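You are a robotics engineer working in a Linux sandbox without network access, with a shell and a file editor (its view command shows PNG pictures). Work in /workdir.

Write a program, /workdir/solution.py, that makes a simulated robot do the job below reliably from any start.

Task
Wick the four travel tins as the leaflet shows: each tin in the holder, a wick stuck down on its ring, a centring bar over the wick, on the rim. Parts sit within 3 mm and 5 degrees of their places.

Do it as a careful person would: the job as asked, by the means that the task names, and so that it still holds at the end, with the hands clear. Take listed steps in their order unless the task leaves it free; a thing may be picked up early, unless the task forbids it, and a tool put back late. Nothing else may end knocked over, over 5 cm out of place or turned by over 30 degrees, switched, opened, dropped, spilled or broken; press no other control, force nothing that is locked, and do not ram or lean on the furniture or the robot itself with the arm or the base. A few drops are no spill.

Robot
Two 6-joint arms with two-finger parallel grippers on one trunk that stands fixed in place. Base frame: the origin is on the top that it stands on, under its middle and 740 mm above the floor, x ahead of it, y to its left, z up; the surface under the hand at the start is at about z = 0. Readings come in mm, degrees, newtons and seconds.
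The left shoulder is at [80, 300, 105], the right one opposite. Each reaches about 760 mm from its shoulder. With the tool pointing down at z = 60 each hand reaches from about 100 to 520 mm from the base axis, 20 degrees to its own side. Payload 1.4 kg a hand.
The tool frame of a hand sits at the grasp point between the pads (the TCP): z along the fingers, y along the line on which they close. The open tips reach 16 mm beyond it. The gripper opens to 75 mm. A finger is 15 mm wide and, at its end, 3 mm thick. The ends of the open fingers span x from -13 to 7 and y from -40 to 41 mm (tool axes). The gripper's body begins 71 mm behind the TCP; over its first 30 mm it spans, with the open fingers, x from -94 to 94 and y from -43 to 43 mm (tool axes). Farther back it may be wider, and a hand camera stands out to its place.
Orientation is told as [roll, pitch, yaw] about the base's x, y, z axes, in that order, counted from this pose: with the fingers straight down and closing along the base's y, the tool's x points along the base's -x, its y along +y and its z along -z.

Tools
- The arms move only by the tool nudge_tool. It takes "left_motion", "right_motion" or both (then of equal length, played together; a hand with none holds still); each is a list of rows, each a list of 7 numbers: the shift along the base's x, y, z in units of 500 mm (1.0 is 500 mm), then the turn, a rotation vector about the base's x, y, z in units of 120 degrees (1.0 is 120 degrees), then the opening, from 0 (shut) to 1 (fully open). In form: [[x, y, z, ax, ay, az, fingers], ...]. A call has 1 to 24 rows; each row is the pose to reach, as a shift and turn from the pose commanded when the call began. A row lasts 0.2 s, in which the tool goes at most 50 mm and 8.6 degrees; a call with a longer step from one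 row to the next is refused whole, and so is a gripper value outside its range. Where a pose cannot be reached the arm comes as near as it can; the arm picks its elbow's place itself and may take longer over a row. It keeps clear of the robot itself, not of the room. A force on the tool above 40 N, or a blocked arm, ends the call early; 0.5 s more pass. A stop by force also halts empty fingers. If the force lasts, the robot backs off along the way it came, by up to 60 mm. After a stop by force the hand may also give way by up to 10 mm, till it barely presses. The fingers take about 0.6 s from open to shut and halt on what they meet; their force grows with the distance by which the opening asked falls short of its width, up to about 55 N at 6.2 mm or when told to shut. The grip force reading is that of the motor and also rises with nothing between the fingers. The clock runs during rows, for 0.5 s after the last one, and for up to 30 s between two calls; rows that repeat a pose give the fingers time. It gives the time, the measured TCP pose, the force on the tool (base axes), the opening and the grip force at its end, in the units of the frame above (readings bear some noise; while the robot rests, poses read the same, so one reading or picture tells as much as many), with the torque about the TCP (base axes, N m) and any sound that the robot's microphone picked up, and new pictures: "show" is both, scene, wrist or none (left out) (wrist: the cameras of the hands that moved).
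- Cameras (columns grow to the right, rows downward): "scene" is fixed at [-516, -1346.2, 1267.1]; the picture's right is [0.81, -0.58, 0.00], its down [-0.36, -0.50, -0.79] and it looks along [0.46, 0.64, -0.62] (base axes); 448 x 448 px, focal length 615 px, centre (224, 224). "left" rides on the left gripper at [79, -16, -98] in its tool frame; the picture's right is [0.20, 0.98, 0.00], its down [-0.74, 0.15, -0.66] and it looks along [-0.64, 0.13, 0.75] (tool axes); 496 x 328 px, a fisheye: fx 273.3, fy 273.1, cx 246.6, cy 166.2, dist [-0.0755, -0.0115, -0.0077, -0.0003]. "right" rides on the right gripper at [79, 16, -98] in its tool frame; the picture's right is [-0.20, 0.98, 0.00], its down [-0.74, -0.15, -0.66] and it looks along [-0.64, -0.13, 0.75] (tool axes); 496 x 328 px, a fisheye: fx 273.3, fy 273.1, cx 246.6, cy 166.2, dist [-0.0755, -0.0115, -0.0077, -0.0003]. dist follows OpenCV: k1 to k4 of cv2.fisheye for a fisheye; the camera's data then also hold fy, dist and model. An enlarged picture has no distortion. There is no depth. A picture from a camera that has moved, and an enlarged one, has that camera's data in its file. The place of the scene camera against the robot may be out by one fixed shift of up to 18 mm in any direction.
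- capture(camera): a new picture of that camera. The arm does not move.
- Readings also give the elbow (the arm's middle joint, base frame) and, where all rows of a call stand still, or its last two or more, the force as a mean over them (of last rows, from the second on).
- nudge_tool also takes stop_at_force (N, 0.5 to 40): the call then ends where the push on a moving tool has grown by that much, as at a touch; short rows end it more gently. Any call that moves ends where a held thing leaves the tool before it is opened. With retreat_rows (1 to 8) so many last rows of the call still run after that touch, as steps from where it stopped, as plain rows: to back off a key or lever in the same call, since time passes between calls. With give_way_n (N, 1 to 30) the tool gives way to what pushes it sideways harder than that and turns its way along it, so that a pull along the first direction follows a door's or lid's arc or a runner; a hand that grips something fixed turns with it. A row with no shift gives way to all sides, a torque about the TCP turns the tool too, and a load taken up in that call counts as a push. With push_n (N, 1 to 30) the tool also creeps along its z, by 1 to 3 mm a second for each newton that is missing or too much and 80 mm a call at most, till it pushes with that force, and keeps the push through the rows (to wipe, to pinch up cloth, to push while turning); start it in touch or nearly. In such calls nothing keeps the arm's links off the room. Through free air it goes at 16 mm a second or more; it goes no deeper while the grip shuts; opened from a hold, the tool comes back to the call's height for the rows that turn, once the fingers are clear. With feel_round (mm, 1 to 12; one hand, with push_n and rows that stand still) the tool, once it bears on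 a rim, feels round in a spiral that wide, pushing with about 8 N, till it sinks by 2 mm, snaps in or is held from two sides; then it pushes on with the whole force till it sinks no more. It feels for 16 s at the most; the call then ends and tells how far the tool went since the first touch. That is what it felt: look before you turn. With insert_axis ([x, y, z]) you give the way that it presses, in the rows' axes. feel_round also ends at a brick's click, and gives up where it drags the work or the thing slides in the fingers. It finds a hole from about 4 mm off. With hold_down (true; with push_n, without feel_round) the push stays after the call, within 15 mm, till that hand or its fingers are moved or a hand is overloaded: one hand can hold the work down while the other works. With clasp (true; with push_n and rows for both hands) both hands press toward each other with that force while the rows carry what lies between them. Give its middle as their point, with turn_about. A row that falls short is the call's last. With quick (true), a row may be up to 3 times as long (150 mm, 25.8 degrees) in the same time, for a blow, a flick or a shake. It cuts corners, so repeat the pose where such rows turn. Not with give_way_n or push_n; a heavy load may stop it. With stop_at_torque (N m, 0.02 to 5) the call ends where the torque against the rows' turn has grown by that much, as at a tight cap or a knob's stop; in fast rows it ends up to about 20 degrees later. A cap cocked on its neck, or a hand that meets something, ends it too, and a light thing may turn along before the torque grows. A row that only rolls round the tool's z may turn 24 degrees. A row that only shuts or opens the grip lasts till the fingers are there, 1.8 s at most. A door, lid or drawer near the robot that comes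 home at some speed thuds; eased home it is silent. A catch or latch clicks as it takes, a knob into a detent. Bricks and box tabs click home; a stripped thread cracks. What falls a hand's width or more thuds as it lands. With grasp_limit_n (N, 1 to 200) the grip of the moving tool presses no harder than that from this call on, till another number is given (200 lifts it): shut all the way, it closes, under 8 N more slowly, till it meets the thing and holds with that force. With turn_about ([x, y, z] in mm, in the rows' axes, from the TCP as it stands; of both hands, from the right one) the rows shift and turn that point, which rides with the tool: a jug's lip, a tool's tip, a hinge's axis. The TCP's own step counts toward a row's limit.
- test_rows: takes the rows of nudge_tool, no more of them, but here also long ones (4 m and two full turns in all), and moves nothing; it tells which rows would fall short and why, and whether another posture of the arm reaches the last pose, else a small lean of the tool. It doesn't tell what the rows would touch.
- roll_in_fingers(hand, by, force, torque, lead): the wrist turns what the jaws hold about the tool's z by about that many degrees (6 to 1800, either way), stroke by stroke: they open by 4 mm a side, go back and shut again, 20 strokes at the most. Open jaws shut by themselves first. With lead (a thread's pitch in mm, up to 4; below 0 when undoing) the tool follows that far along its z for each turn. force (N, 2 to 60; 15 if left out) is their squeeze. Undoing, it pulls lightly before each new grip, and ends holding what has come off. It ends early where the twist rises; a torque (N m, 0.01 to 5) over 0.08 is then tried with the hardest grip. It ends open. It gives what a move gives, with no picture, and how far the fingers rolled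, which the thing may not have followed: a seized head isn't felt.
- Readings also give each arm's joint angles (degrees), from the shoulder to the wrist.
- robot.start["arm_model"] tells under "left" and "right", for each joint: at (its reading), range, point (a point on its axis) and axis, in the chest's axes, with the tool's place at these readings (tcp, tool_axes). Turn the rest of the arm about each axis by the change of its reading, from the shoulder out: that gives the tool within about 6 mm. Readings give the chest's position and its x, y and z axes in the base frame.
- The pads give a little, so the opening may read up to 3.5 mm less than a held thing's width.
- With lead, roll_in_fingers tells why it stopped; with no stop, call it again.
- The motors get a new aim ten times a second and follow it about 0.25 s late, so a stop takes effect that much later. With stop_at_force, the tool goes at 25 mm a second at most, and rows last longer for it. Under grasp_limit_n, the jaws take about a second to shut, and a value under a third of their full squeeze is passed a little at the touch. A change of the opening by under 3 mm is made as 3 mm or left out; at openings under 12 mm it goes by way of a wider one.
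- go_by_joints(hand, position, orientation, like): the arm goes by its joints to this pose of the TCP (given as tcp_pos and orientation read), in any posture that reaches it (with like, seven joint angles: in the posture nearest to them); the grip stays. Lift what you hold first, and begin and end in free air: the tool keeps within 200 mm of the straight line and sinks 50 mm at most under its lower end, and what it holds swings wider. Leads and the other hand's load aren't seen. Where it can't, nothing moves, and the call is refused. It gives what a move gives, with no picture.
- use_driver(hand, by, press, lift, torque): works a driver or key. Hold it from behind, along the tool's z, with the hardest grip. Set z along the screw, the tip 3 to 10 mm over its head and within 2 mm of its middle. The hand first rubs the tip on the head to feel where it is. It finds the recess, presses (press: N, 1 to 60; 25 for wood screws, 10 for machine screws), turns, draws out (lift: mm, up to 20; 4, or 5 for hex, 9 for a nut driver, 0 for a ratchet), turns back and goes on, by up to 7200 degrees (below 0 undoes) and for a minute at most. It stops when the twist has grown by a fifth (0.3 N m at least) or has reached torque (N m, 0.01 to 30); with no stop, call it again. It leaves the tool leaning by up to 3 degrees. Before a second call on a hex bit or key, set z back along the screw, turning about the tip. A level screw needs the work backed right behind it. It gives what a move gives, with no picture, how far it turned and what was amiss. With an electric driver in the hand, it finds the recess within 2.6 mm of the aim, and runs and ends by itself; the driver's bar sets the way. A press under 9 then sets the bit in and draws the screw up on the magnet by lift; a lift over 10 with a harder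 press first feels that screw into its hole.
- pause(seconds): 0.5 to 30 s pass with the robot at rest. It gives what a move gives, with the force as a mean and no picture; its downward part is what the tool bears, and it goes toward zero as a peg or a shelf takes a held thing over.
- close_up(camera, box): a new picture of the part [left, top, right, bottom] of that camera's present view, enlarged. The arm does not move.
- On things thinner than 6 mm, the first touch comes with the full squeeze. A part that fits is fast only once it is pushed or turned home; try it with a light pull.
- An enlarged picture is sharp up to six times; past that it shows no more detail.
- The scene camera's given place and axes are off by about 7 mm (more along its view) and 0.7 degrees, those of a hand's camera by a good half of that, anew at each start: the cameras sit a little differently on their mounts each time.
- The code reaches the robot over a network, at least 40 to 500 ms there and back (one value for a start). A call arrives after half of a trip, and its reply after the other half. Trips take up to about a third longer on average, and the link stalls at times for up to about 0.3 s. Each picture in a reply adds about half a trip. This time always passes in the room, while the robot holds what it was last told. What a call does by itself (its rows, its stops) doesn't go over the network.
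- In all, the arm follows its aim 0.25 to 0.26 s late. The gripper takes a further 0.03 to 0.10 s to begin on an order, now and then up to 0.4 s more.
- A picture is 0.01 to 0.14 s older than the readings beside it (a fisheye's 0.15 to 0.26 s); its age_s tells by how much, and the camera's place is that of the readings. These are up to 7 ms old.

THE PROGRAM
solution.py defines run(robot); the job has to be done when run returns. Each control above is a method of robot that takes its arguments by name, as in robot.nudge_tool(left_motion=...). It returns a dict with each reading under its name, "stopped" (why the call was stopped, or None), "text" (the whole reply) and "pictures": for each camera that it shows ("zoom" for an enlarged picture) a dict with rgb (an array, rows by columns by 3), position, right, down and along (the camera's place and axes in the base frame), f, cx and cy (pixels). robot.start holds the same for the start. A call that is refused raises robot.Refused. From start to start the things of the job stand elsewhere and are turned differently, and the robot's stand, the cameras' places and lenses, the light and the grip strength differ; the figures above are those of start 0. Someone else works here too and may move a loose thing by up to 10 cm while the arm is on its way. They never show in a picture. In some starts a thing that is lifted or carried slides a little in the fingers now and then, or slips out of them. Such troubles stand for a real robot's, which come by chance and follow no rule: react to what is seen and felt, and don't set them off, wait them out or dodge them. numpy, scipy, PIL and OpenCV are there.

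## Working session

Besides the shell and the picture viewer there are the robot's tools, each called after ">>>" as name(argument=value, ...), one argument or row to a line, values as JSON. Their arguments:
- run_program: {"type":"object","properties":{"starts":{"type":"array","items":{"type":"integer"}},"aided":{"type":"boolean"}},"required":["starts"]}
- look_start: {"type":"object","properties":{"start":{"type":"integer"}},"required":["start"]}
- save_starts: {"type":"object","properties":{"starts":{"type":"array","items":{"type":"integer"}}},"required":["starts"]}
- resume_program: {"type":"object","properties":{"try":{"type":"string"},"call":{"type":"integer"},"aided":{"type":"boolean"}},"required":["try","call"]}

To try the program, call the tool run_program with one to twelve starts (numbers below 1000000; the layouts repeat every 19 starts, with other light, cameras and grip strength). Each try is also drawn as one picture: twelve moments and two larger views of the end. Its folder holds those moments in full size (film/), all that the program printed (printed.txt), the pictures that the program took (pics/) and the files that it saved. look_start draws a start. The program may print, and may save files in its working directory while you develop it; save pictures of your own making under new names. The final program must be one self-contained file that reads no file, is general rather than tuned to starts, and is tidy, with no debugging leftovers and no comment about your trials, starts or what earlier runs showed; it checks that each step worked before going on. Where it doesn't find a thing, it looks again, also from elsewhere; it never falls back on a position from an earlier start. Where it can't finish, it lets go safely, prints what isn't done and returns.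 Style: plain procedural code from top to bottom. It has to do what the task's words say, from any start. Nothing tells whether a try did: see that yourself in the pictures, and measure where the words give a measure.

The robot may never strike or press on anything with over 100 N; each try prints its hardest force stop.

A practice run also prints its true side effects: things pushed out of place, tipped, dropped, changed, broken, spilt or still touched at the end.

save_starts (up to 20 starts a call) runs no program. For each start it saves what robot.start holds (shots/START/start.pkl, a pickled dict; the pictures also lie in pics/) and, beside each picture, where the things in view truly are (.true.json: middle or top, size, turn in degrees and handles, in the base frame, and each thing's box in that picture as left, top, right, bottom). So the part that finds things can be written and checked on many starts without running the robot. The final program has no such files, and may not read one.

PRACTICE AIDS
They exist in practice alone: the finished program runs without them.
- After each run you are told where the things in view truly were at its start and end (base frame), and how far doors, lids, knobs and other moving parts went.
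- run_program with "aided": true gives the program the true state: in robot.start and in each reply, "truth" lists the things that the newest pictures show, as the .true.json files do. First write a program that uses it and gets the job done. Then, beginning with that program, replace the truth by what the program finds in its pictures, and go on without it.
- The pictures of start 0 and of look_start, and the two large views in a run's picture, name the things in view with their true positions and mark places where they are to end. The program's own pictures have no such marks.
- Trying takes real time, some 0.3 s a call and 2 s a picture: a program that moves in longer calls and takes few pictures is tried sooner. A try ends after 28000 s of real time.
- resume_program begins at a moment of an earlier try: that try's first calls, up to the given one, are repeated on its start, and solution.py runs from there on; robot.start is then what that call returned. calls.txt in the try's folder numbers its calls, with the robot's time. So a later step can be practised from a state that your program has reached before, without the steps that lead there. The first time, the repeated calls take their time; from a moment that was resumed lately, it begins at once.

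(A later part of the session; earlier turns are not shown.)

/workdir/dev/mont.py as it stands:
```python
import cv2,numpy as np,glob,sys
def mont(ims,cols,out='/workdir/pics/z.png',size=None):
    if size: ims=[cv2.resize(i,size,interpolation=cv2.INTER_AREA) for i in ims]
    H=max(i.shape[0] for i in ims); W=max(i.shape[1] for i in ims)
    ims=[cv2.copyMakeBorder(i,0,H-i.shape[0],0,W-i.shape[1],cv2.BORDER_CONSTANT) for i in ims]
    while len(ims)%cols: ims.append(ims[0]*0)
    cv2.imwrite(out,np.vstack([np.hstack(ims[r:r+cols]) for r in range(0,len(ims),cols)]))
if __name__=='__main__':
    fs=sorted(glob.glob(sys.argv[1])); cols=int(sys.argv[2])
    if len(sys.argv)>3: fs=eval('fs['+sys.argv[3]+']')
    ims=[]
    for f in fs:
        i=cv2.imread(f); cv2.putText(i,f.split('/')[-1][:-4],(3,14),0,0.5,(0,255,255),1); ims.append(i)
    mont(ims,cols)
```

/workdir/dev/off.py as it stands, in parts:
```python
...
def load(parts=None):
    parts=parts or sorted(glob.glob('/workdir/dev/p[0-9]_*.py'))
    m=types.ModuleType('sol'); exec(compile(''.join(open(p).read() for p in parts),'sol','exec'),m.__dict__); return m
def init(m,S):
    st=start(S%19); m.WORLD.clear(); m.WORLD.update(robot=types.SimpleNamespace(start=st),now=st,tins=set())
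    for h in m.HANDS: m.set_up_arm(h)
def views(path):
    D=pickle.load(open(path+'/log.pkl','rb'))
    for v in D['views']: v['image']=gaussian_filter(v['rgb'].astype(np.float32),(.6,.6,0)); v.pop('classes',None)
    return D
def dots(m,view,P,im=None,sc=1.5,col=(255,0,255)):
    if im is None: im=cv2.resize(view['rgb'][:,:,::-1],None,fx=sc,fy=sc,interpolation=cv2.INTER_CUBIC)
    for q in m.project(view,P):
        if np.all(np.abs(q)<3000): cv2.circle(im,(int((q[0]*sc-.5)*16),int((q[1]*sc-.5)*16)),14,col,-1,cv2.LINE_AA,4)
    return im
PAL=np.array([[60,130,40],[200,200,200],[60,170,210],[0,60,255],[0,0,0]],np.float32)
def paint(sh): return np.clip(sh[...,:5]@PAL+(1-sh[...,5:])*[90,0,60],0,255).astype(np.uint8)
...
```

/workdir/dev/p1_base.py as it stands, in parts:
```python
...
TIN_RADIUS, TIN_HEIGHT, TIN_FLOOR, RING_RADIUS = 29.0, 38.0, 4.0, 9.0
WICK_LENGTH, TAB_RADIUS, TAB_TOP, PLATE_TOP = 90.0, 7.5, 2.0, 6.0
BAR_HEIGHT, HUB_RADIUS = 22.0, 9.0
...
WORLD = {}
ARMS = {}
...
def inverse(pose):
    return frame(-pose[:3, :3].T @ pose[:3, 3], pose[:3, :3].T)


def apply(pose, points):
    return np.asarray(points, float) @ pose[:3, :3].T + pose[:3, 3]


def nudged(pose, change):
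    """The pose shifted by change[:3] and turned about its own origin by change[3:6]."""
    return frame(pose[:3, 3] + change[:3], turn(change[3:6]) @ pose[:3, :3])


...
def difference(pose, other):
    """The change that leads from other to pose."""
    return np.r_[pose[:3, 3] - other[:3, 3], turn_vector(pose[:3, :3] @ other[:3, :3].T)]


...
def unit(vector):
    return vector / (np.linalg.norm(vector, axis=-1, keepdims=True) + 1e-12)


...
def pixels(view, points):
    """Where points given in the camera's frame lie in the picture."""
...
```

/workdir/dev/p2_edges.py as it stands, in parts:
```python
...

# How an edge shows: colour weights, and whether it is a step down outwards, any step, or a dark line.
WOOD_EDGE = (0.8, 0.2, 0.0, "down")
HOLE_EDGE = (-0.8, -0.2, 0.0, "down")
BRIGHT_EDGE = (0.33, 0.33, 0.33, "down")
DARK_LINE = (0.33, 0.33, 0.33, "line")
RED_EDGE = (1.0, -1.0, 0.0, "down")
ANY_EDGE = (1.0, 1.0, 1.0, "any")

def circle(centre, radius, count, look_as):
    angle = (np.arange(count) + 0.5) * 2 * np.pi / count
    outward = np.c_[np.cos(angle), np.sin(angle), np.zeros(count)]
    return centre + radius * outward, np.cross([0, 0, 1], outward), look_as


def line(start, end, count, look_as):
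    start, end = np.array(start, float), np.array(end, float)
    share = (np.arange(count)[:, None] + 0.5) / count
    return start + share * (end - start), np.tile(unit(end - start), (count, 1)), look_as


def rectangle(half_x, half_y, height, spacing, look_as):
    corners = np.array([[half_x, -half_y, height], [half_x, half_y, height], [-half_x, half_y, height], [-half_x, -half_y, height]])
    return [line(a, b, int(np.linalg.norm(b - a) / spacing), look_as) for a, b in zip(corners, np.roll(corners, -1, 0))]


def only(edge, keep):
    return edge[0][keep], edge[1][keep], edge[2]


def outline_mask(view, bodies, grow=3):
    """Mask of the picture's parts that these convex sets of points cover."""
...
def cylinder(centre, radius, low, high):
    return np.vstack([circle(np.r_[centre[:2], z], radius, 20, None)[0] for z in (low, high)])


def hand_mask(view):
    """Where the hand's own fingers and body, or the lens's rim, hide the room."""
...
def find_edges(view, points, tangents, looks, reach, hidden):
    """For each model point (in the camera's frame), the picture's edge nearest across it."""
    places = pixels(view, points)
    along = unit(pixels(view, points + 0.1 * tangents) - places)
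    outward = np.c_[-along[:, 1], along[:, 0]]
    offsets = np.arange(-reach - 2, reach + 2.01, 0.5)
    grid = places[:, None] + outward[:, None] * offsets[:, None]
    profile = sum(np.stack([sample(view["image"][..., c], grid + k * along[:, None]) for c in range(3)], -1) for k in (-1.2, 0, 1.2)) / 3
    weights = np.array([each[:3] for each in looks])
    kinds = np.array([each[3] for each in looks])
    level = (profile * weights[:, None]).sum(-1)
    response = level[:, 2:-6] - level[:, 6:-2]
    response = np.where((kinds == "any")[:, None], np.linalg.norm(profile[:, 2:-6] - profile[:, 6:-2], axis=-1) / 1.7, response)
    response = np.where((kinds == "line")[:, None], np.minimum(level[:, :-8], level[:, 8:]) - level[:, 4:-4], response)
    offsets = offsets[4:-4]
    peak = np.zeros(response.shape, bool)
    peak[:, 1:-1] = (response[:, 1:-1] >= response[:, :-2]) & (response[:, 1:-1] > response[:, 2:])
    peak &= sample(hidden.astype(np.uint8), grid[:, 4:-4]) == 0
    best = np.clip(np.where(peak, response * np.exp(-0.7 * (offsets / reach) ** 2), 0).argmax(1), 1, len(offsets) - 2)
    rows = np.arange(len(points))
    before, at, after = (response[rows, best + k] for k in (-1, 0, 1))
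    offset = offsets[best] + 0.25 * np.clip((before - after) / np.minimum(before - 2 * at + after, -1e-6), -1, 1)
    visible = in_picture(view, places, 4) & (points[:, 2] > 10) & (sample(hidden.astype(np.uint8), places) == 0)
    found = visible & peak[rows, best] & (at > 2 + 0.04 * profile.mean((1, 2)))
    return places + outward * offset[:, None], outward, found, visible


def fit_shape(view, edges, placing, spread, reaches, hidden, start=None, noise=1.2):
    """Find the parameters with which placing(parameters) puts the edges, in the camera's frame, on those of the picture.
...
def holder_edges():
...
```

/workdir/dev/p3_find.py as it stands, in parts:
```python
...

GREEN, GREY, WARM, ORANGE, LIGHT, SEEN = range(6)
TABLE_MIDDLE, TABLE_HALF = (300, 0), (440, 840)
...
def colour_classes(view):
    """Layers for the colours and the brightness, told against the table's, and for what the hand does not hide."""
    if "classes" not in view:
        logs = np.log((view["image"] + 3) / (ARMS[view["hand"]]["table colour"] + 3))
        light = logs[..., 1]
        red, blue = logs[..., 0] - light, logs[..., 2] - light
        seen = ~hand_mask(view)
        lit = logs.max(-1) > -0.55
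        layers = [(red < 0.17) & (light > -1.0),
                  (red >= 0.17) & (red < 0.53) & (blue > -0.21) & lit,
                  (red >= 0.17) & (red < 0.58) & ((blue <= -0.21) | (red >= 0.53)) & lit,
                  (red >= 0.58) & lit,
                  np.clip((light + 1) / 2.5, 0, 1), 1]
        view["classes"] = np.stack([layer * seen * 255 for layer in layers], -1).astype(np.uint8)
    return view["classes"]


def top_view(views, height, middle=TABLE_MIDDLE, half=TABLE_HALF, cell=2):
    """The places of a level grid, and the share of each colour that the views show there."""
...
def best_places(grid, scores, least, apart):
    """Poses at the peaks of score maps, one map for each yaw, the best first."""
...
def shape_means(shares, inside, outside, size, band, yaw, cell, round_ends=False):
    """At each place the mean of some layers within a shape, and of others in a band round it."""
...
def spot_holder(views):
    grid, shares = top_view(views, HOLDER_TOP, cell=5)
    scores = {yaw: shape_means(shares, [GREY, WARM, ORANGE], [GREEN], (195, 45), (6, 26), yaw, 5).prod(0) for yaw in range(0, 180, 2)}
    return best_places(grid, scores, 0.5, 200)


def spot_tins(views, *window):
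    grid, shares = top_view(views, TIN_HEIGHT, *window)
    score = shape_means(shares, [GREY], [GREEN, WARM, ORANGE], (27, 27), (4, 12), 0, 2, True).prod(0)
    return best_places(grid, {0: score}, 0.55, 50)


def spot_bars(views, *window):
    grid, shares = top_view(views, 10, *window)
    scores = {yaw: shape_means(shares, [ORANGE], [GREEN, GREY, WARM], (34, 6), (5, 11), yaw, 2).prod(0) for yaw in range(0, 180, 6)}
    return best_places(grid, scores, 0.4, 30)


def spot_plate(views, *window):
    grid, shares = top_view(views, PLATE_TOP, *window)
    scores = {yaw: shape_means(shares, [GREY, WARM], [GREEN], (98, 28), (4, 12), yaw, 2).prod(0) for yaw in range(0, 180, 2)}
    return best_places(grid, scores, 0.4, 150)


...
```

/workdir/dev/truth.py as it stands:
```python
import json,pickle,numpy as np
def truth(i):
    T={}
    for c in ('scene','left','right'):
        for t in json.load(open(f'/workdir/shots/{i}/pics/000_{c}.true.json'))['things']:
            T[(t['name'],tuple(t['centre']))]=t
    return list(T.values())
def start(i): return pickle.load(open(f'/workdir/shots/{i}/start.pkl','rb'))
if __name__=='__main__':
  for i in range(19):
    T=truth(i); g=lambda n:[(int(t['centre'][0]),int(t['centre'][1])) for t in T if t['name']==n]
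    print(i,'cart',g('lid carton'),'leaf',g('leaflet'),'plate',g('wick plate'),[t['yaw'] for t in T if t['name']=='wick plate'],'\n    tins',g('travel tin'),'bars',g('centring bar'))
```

View /workdir/pics/z.png

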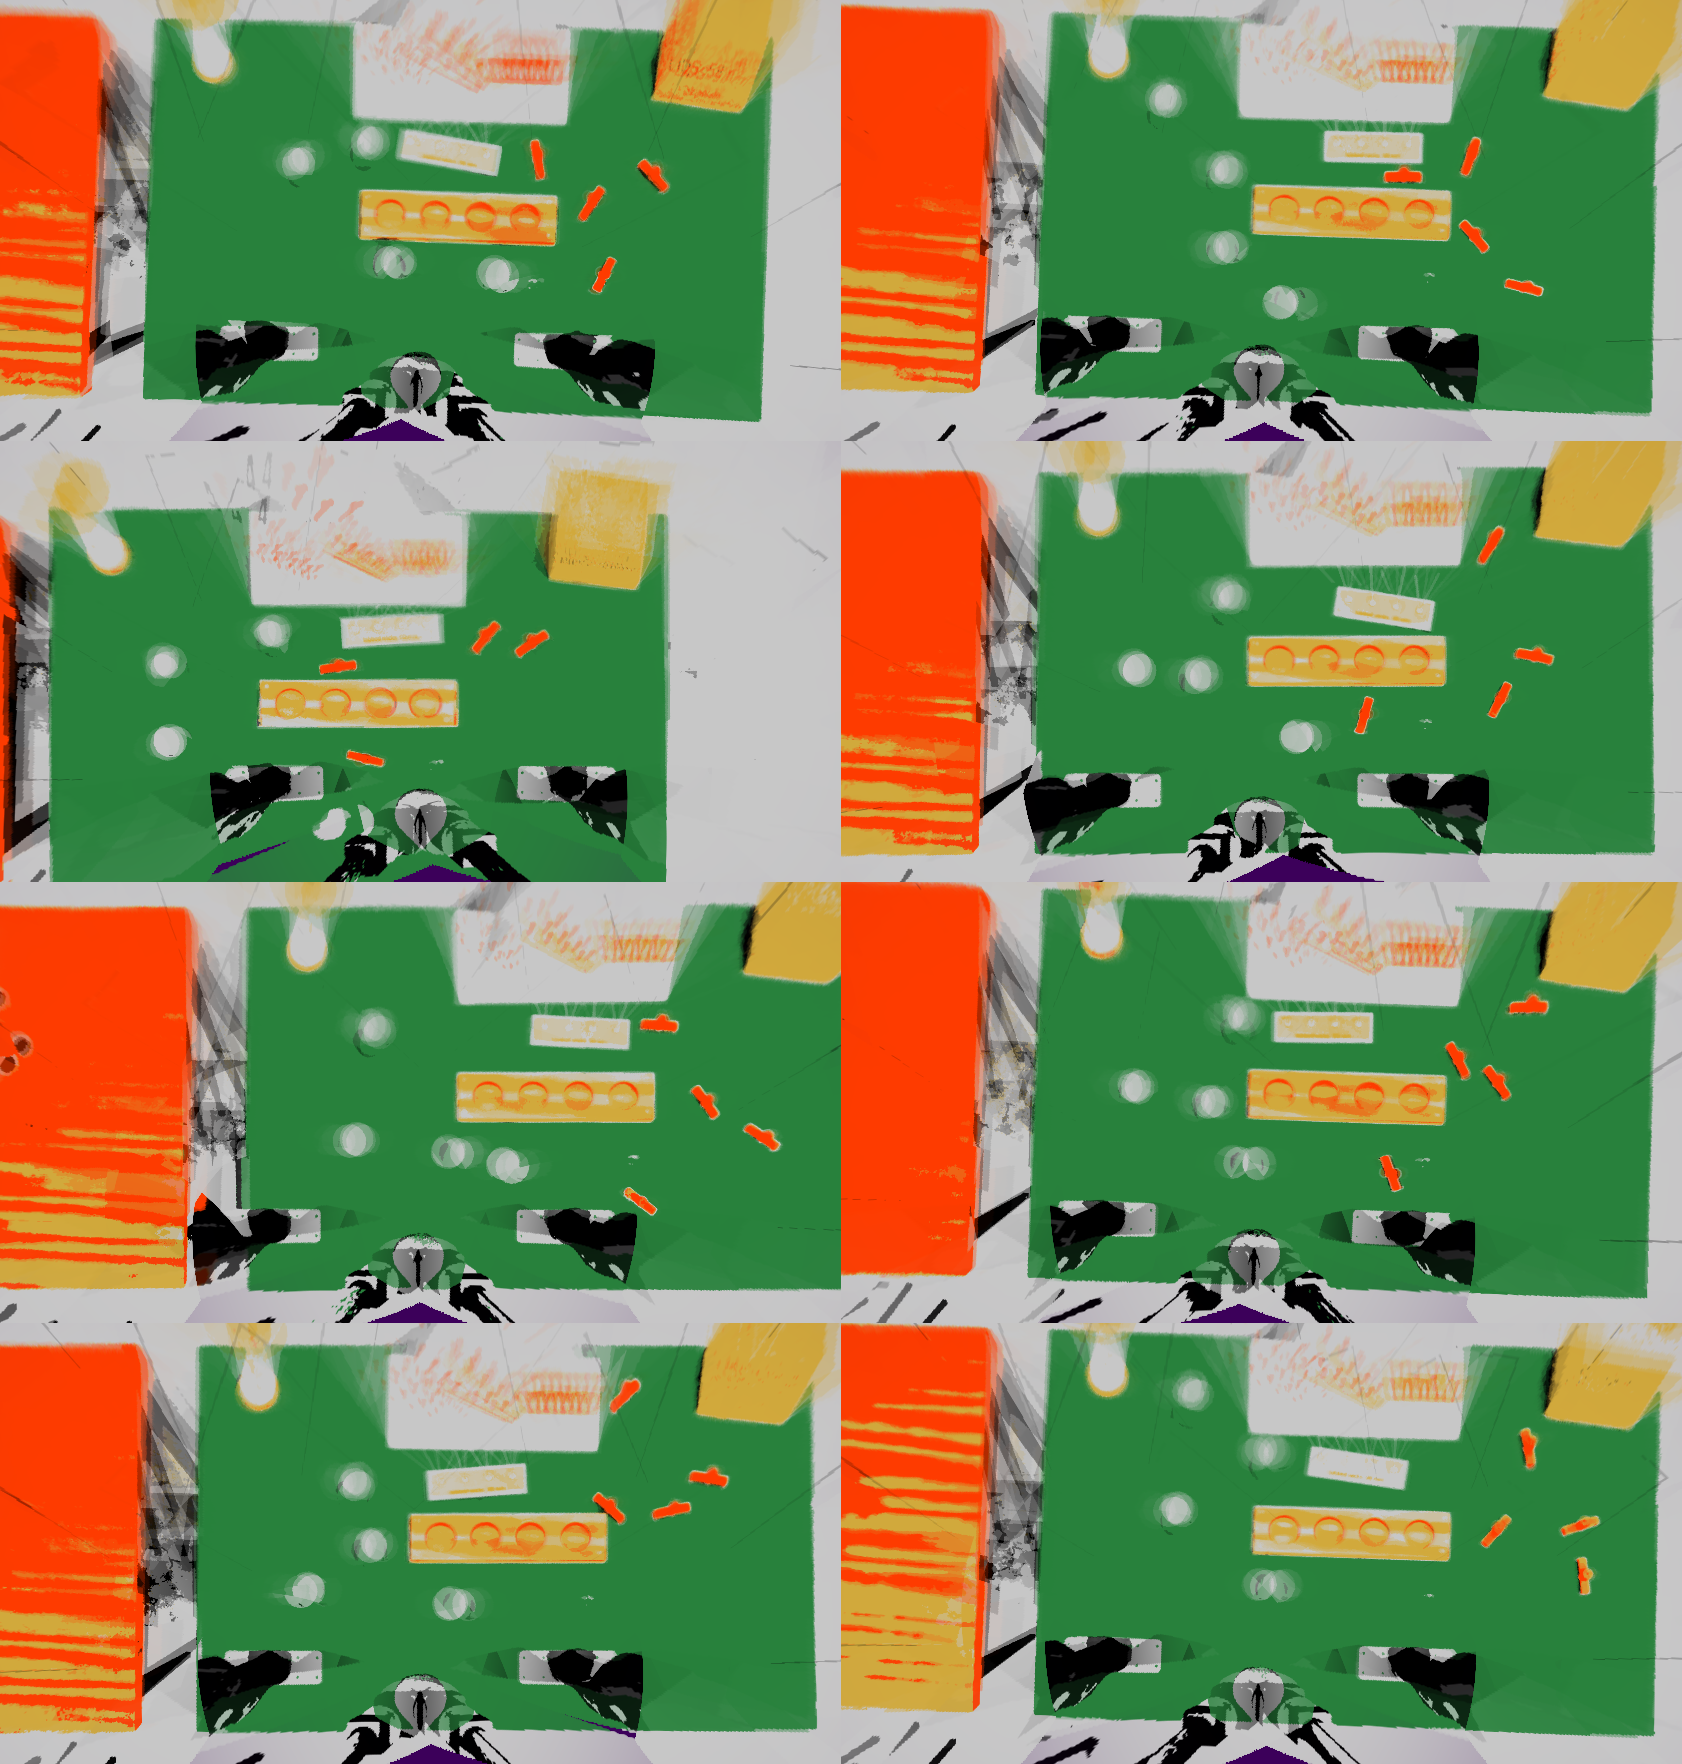

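```bash
cd /workdir/dev; python3 - <<'EOF'
s=open('p3_find.py').read()
def cut(a,b,new):
    global s
    i=s.index(a); j=s.index(b,i) if b else len(s); s=s[:i]+new+s[j:]
s=s.replace("GREEN, GREY, WARM, ORANGE, LIGHT, SEEN = range(6)","GREEN, GREY, WARM, REDNESS, LIGHT, SEEN = range(6)")
cut('        layers = [','        view["classes"] =','''        grey = (red < 0.53) & (blue > -0.21)
        layers = [(red < 0.17) & (light > -1.0), (red >= 0.17) & grey & lit, (red >= 0.17) & ~grey & lit,
                  np.clip(red, 0, 1) * lit, np.clip((light + 1) / 2.5, 0, 1), 1]
''')
s=s.replace("[GREY, WARM, ORANGE]","[GREY, WARM]").replace("[GREEN, WARM, ORANGE]","[GREEN, WARM]")
cut('def spot_bars','def spot_plate','''def spot_bars(views, *window):
    grid, shares = top_view(views, 10, *window)
    on_table = cv2.blur(shares[..., GREEN], (70, 70)) > 0.15
    scores = {}
    for yaw in range(0, 180, 6):
        bar, around = shape_means(shares, [REDNESS], [REDNESS], (34, 6), (5, 11), yaw, 2)
        scores[yaw] = (bar - around) * (bar > 0.5) * on_table
    return best_places(grid, scores, 0.36, 30)


''')
open('p3_find.py','w').write(s)
s=open('off.py').read()
s=s.replace("[0,60,255],[0,0,0]]","[0,0,0],[0,0,0]]")
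open('off.py','w').write(s)
s=open('p2_edges.py').read()
s=s.replace('BRIGHT_EDGE = (0.33, 0.33, 0.33, "down")','RIM_EDGE = (0.0, 0.2, 0.8, "down")')
open('p2_edges.py','w').write(s)
EOF
cat > p4_measure.py <<'EOF'


# ---------------------------------------------------------------- measuring things closely

def tin_edges(eye):
    """The edges of a tin that an eye at this place of the tin's frame sees."""
    ring = circle([0, 0, TIN_FLOOR], RING_RADIUS, 48, DARK_LINE)
    at_rim = ring[0] + (eye - ring[0]) * (TIN_HEIGHT - TIN_FLOOR) / (eye[2] - TIN_FLOOR)
    return [circle([0, 0, RIM_Z], RIM_R, 96, RIM_EDGE), only(ring, np.hypot(*at_rim.T[:2]) < TIN_RADIUS - 2)]


def shaft_edges(eye, low, high, count):
    side = WICK_R * unit(np.cross([0, 0, 1], eye))
    return [line(sign * side + [0, 0, low], sign * side + [0, 0, high], count, ANY_EDGE) for sign in (-1, 1)]


def wick_edges(eye):
    tab = circle([0, 0, TAB_TOP], TAB_RADIUS, 64, ANY_EDGE)
    facing = unit(tab[0][:, :2]) @ unit(eye[:2])
    return [only(tab, (facing < 0.5) & (facing > -0.95)), *shaft_edges(eye, 10, WICK_LENGTH - 4, 24)]


def bar_edges(eye):
    edges = [circle([0, 0, BAR_HEIGHT], HUB_RADIUS, 32, ANY_EDGE), circle([0, 0, BAR_HEIGHT], HOLE_R, 12, ANY_EDGE)]
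    for edge in rectangle(BAR_HALF, ARM_W, ARM_TOP, 1.6, ANY_EDGE):
        points = edge[0]
        way = unit(eye[:2] - points[:, :2])
        along = -(points[:, :2] * way).sum(1)
        beside = np.linalg.norm(points[:, :2] + way * along[:, None], axis=1)
        rise = (eye[2] - ARM_TOP) / np.linalg.norm(eye[:2] - points[:, :2], axis=1)
        behind_hub = (along > 0) & (beside < HUB_RADIUS + 1) & ((along - HUB_RADIUS) * rise < BAR_HEIGHT - ARM_TOP + 1)
        edges.append(only(edge, (abs(points[:, 0]) > HUB_RADIUS + 1) & ~behind_hub))
    return edges


RIM_Z, RIM_R, WICK_R, HOLE_R, BAR_HALF, ARM_W, ARM_TOP = 37.6, 29.0, 1.5, 2.3, 35.5, 7.0, 9.0


def measure(view, edges_of, guess, sizes, bodies=(), tries=1):
    """A thing's pose in a view, from a guess and the doubt in it (mm, degrees), and the share of its edges found."""
    to_camera = inverse(view["camera"])
    hidden = hand_mask(view) | outline_mask(view, bodies)
    scale = view["f"] / np.linalg.norm(apply(to_camera, guess[:3, 3]))
    reaches = [max(3, round(scale * reach)) for reach in (3, 2, 1.4, 1, 0.7, 0.5, 0.5)]
    starts = np.random.default_rng(0).normal(size=(tries, 6)) * sizes
    starts[0] = 0
    fits = []
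    for start in starts:
        edges = edges_of(apply(inverse(nudged(guess, start)), view["camera"][:3, 3]))
        fits.append(fit_shape(view, edges, lambda change: to_camera @ nudged(guess, change), np.diag(np.square(sizes)), reaches, hidden, start))
    change, _, agree, share = max(fits, key=lambda fit: fit[2])
    return nudged(guess, change), share if agree >= 30 else 0
EOF
cat > c4.py <<'EOF'
from off import *
m=load(); ims=[]
def prep(run):
    D=views('../runs/'+run); init(m,4); m.ARMS['right']['mount']=D['views'][-1]['mount']
    return [v for v in D['views'] if v.get('model')!='fisheye']
def go(v,f,g,sz,tries=1,draw=True):
    p,sh=m.measure(v,f,g,sz,tries=tries); d=m.difference(p,g)
    if draw:
        print(f.__name__,p[:3,3],d[3:],round(sh,2))
        ims.append(dots(m,v,m.apply(p,np.vstack([e[0] for e in f(m.apply(m.inverse(p),v['camera'][:3,3]))])),sc=1))
    return p,sh
A=prep('008_start4'); B=prep('009_start4'); C=prep('010_start4')
F=m.frame; L=[4,4,4,4,4,4]
if __name__=='__main__':
  go(A[0],m.tin_edges,F([213,-37,0]),L); go(A[1],m.tin_edges,F([213,-37,0]),L); go(A[2],m.tin_edges,F([320,-41,23]),L); go(B[5],m.tin_edges,F([320,-40,6]),L)
  go(B[1],m.wick_edges,F([446,-116,6]),L); go(B[4],m.wick_edges,F([446,-116,52]),L); go(B[5],m.wick_edges,F([320,-39,49]),L); go(B[6],m.wick_edges,F([319,-41,13]),L)
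  go(B[9],m.bar_edges,F([349,-421,0]),L); go(B[10],m.bar_edges,F([349,-421,0]),L); go(C[2],m.bar_edges,F([318,-60,110]),L); go(C[-1],m.bar_edges,F([319,-40,38]),L)
  mont(ims,4)
EOF
python3 c4.py
```

```text
tin_edges [212.39 -36.71   3.4 ] [-0.28  0.35 -0.  ] 0.82
tin_edges [212.39 -35.69   2.6 ] [ 0.1   0.37 -0.  ] 0.82
tin_edges [321.16 -38.98  22.3 ] [ 0.48  0.45 -0.  ] 0.63
tin_edges [319.03 -39.83   8.58] [-0.06  0.32 -0.  ] 0.72
wick_edges [ 446.62 -116.28    4.44] [-0.08  3.9   0.18] 1.0
wick_edges [ 445.16 -115.95   51.37] [-0.25  1.41 -0.03] 0.98
wick_edges [321.3  -39.12  48.74] [0.04 0.19 0.01] 0.94
wick_edges [319.99 -40.79  13.65] [-0.3   1.25 -0.04] 0.87
bar_edges [ 349.59 -421.85   -1.84] [-0.42  0.48 -1.22] 1.0
bar_edges [ 349.1  -422.64   -1.26] [-0.74  1.56 -1.96] 1.0
bar_edges [316.4  -59.11 113.36] [ 3.42 -0.93 -0.23] 0.6
bar_edges [319.75 -40.59  37.62] [-0.07 -0.07 -0.54] 0.78
```

View /workdir/pics/z.png

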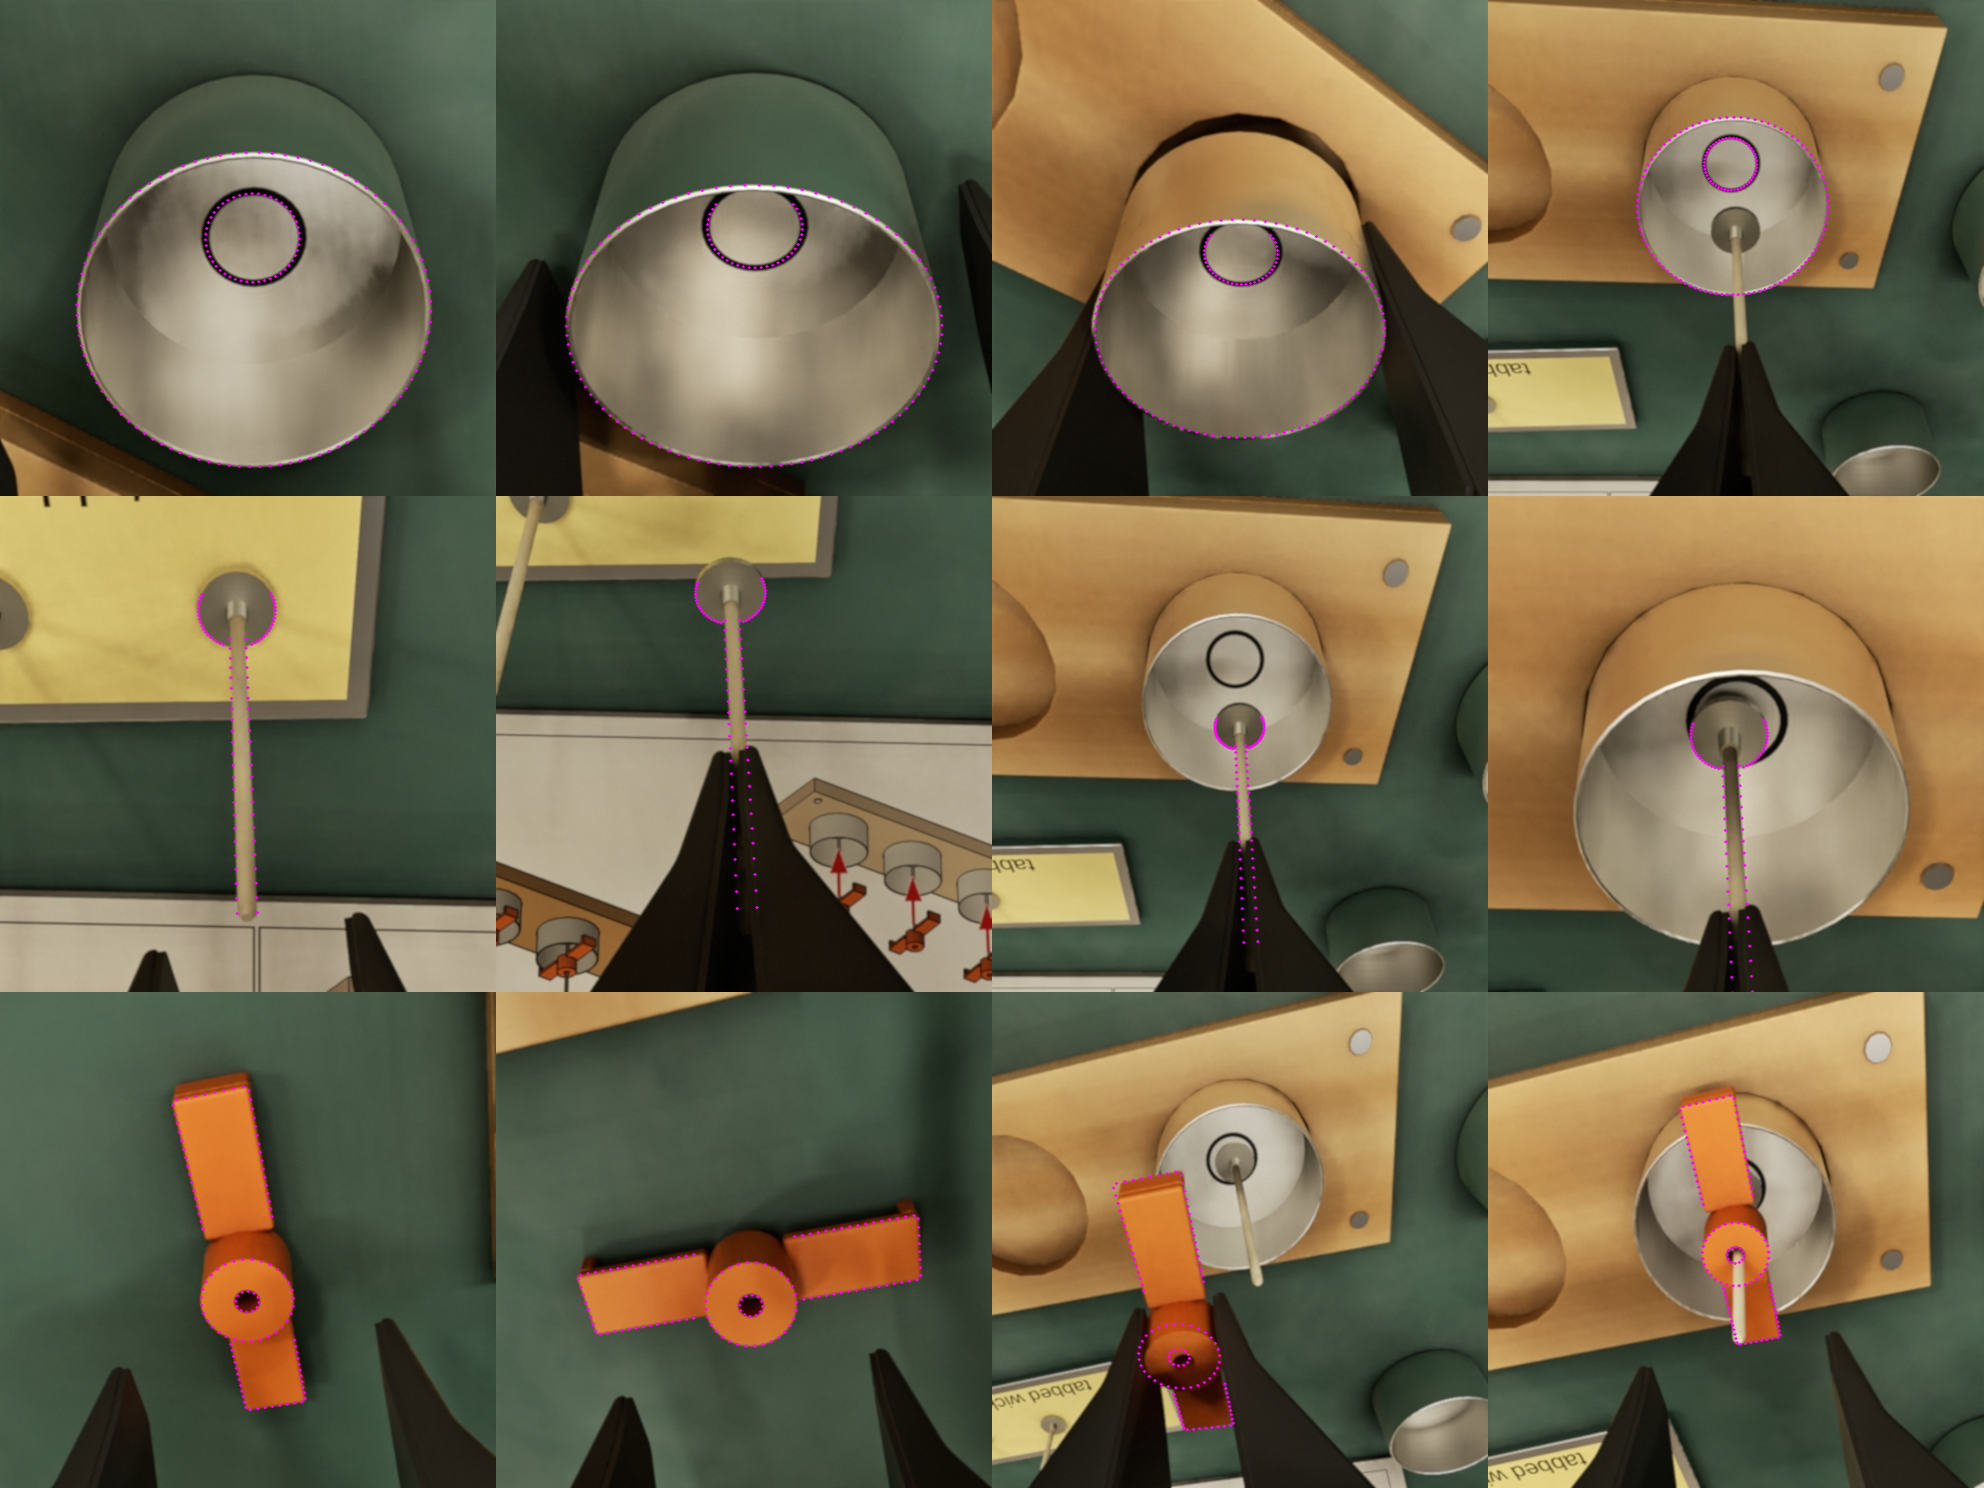

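```bash
cd /workdir/dev; python3 - <<'EOF'
s=open('p4_measure.py').read()
def cut(a,b,new):
    global s
    i=s.index(a); j=s.index(b,i) if b else len(s); s=s[:i]+new+s[j:]
cut('    ring = circle','def shaft_edges','''    edges = [circle([0, 0, RIM_Z], RIM_R, 96, RIM_EDGE)]
    for ring in (circle([0, 0, TIN_FLOOR], RING_OUT, 32, DARK_EDGE), circle([0, 0, TIN_FLOOR], RING_IN, 32, LIGHT_EDGE)):
        at_rim = ring[0] + (eye - ring[0]) * (TIN_HEIGHT - TIN_FLOOR) / (eye[2] - TIN_FLOOR)
        edges.append(only(ring, np.hypot(*at_rim.T[:2]) < TIN_RADIUS - 2))
    return edges


''')
cut('def shaft_edges','def wick_edges','''def flank_edges(eye, radius, low, high, count):
    """The two sides of an upright rod."""
    side = radius * unit(np.cross([0, 0, 1], eye))
    return [line(sign * side + [0, 0, low], sign * side + [0, 0, high], count, ANY_EDGE) for sign in (-1, 1)]


def tip_edge(eye):
    """The rounded end of a wick."""
    centre = np.array([0, 0, WICK_LENGTH - WICK_R])
    side = unit(np.cross([0, 0, 1], eye - centre))
    up = np.cross(unit(eye - centre), side)
    angle = np.linspace(-0.8, 0.8, 7)[:, None]
    return centre + WICK_R * (up * np.cos(angle) + side * np.sin(angle)), side * np.cos(angle) - up * np.sin(angle), ANY_EDGE


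''')
s=s.replace("*shaft_edges(eye, 10, WICK_LENGTH - 4, 24)]","tip_edge(eye), *flank_edges(eye, WICK_R, 10, WICK_LENGTH - 4, 24)]")
s=s.replace('''    for edge in rectangle(BAR_HALF, ARM_W, ARM_TOP, 1.6, ANY_EDGE):
''','''    outline = rectangle(BAR_HALF, ARM_W, ARM_TOP, 1.4, ANY_EDGE)
    lips = rectangle(BAR_HALF, ARM_W, 0, 1.4, ANY_EDGE)[1::2]
    outline += [lip for lip in lips if (eye[0] - lip[0][0, 0]) * lip[0][0, 0] > 15 * BAR_HALF]
    for edge in outline:
''')
s=s.replace("RIM_Z, RIM_R, WICK_R,","RING_OUT, RING_IN = 10.0, 8.8\nRIM_Z, RIM_R, WICK_R,")
open('p4_measure.py','w').write(s)
s=open('p2_edges.py').read()
s=s.replace('''DARK_LINE = (0.33, 0.33, 0.33, "line")
RED_EDGE = (1.0, -1.0, 0.0, "down")
''','''LIGHT_EDGE = (0.33, 0.33, 0.33, "down")
DARK_EDGE = (-0.33, -0.33, -0.33, "down")
''')
s=s.replace('''    response = np.where((kinds == "line")[:, None], np.minimum(level[:, :-8], level[:, 8:]) - level[:, 4:-4], response)\n''','')
s=s.replace("a step down outwards, any step, or a dark line.","a step down outwards or any step.")
open('p2_edges.py','w').write(s)
EOF
cat > c5.py <<'EOF'
from c4 import *
m.WORLD['holder']=F([320,-175,0]); m.WORLD['tins']={3}
def resid(v,edges,p,reach=4):
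    out=[]; T=m.inverse(v['camera'])@p; hid=m.hand_mask(v)
    for e in edges:
        if not len(e[0]): out.append(np.nan); continue
        P=m.apply(T,e[0]); t,o,f,vis=m.find_edges(v,P,e[1]@T[:3,:3].T,[e[2]]*len(P),reach,hid)
        d=((t-m.pixels(v,P))*o).sum(1)*P[:,2]/v['f']; out.append(np.median(d[f]) if f.sum()>3 else np.nan)
    return np.array(out)
for v in (B[5],B[7],B[8],C[2],C[3],C[-1]):
    g=v['camera']; hid=m.hand_mask(v)|m.outline_mask(v,[m.cylinder([320,-40],30,16,44)])
    ch,inf,ag,sh=m.fit_shape(v,m.holder_edges(),lambda c:m.inverse(m.nudged(g,c))@m.WORLD['holder'],np.diag([2,2,2,.3,.3,.3])**2,(10,6,4,3,2),hid)
    v['camera']=m.nudged(g,ch); sd=np.sqrt(np.diag(np.linalg.inv(inf+np.eye(6)*1e-3)))
    p,s=go(v,m.tin_edges,F([320,-40,6]),L,draw=False)
    print(ch,ag,round(sh,2),'tin',p[:3,3],round(s,2),resid(v,m.tin_edges(m.apply(m.inverse(p),v['camera'][:3,3])),p))
for v,g in ((A[0],[213,-37,0]),(A[1],[213,-37,0])):
    p,s=go(v,m.tin_edges,F(g),L,draw=False); print(p[:3,3],m.difference(p,F(g))[3:],s,resid(v,m.tin_edges(m.apply(m.inverse(p),v['camera'][:3,3])),p))
for v,g in ((B[0],[446,-116,6]),(B[1],[446,-116,6]),(B[2],[446,-116,6]),(B[8],[321,-40,10])):
    p,s=go(v,m.wick_edges,F(g),L,draw=False); print('wick',p[:3,3],m.difference(p,F(g))[3:],s,resid(v,m.wick_edges(m.apply(m.inverse(p),v['camera'][:3,3])),p))
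for v,g in ((B[9],[349,-421,0]),(B[10],[349,-421,0]),(B[11],[349,-421,0]),(C[0],[349,-421,0]),(C[1],[349,-421,0]),(C[2],[318,-60,110]),(C[3],[320,-40,101]),(C[-2],[319,-40,38]),(C[-1],[319,-40,38])):
    p,s=go(v,m.bar_edges,F(g),L,tries=6,draw=False); print('bar',p[:3,3],m.difference(p,F(g))[3:],round(s,2),resid(v,m.bar_edges(m.apply(m.inverse(p),v['camera'][:3,3])),p))
EOF
python3 c5.py
```

```text
[-0.69 -0.39 -1.7  -0.1  -0.2   0.18] 83 1.0 tin [318.78 -40.12   7.31] 0.88 [ 0.01 -0.09 -0.17]
[ 0.3  -0.08  0.19  0.   -0.03 -0.01] 3 0.04 tin [319.22 -38.81   5.08] 0 [0.12  nan 0.36]
[-0.22 -1.01 -1.39 -0.04 -0.13  0.14] 62 0.94 tin [319.72 -39.36   7.21] 0.94 [-0.   -0.05 -0.11]
[-0.48  0.41 -0.8  -0.03 -0.11  0.19] 92 0.92 tin [319.26 -40.43   7.32] 0.82 [ 0.02 -0.02 -0.1 ]
[ 0.37 -0.25 -0.59 -0.06 -0.12  0.01] 102 0.97 tin [319.26 -40.53   7.43] 0.71 [ 0.   -0.02 -0.09]
[ 0.05  0.11 -0.64 -0.   -0.12  0.07] 86 0.98 tin [319.17 -40.55   7.6 ] 0.6 [0.   0.06 0.01]
[212.09 -36.59   3.51] [-0.04  0.73  0.  ] 0.9625 [ 0.    0.01 -0.2 ]
[211.94 -36.     2.95] [-0.12  0.7   0.  ] 0.841726618705036 [ 0.   -0.03 -0.2 ]
wick [ 446.42 -116.29    3.46] [0.05 1.32 0.14] 0.9782608695652174 [ 0.01  0.01  0.09 -0.07]
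wick [ 446.95 -116.26    3.71] [0.1  1.25 0.19] 1.0 [ 0.01  0.04  0.08 -0.08]
wick [ 447.3  -115.38    4.44] [0.11 1.71 0.02] 0.8791208791208791 [ 0.01  0.02  0.07 -0.12]
wick [321.83 -40.28   9.53] [-0.08  0.51  0.02] 0.7362637362637363 [ 0.21 -0.01  0.04 -0.13]
bar [ 349.6  -421.87   -1.86] [-0.49  0.52 -1.22] 0.8 [ 0.04  0.09  0.01  0.05 -0.05  0.03   nan]
bar [ 349.1  -422.63   -1.27] [-0.7   1.57 -1.96] 1.0 [ 0.02  0.1   0.04 -0.11  0.03 -0.03]
bar [ 347.14 -422.26   -0.93] [ 0.21  2.47 -1.77] 0.83 [ 0.12  0.07   nan  0.01 -0.01  0.02  0.02]
bar [ 350.44 -421.46   -1.74] [-0.7   0.4  -1.21] 0.74 [ 0.04  0.11  0.03  0.04 -0.04  0.02   nan]
bar [ 350.09 -421.34   -1.52] [-1.18  0.68 -1.46] 0.68 [-0.03  0.19  0.03  0.05 -0.03  0.03  0.01]
bar [320.1  -59.74 109.24] [-0.67  0.11 -0.37] 0.65 [-0.02  0.09  0.02  0.15 -0.02  0.03  0.14]
bar [321.73 -39.78 100.89] [-0.7   0.28 -0.3 ] 0.6 [ 0.    0.09  0.01  0.22 -0.02  0.02  0.01]
bar [321.2  -39.89  37.43] [-0.26 -0.27 -0.69] 0.62 [-0.05  0.09  0.01  0.14 -0.   -0.02  0.14]
bar [320.25 -40.39  37.12] [-0.07 -0.2  -0.45] 0.65 [ 0.05  0.11 -0.01  0.08 -0.02  0.01  0.82]
```

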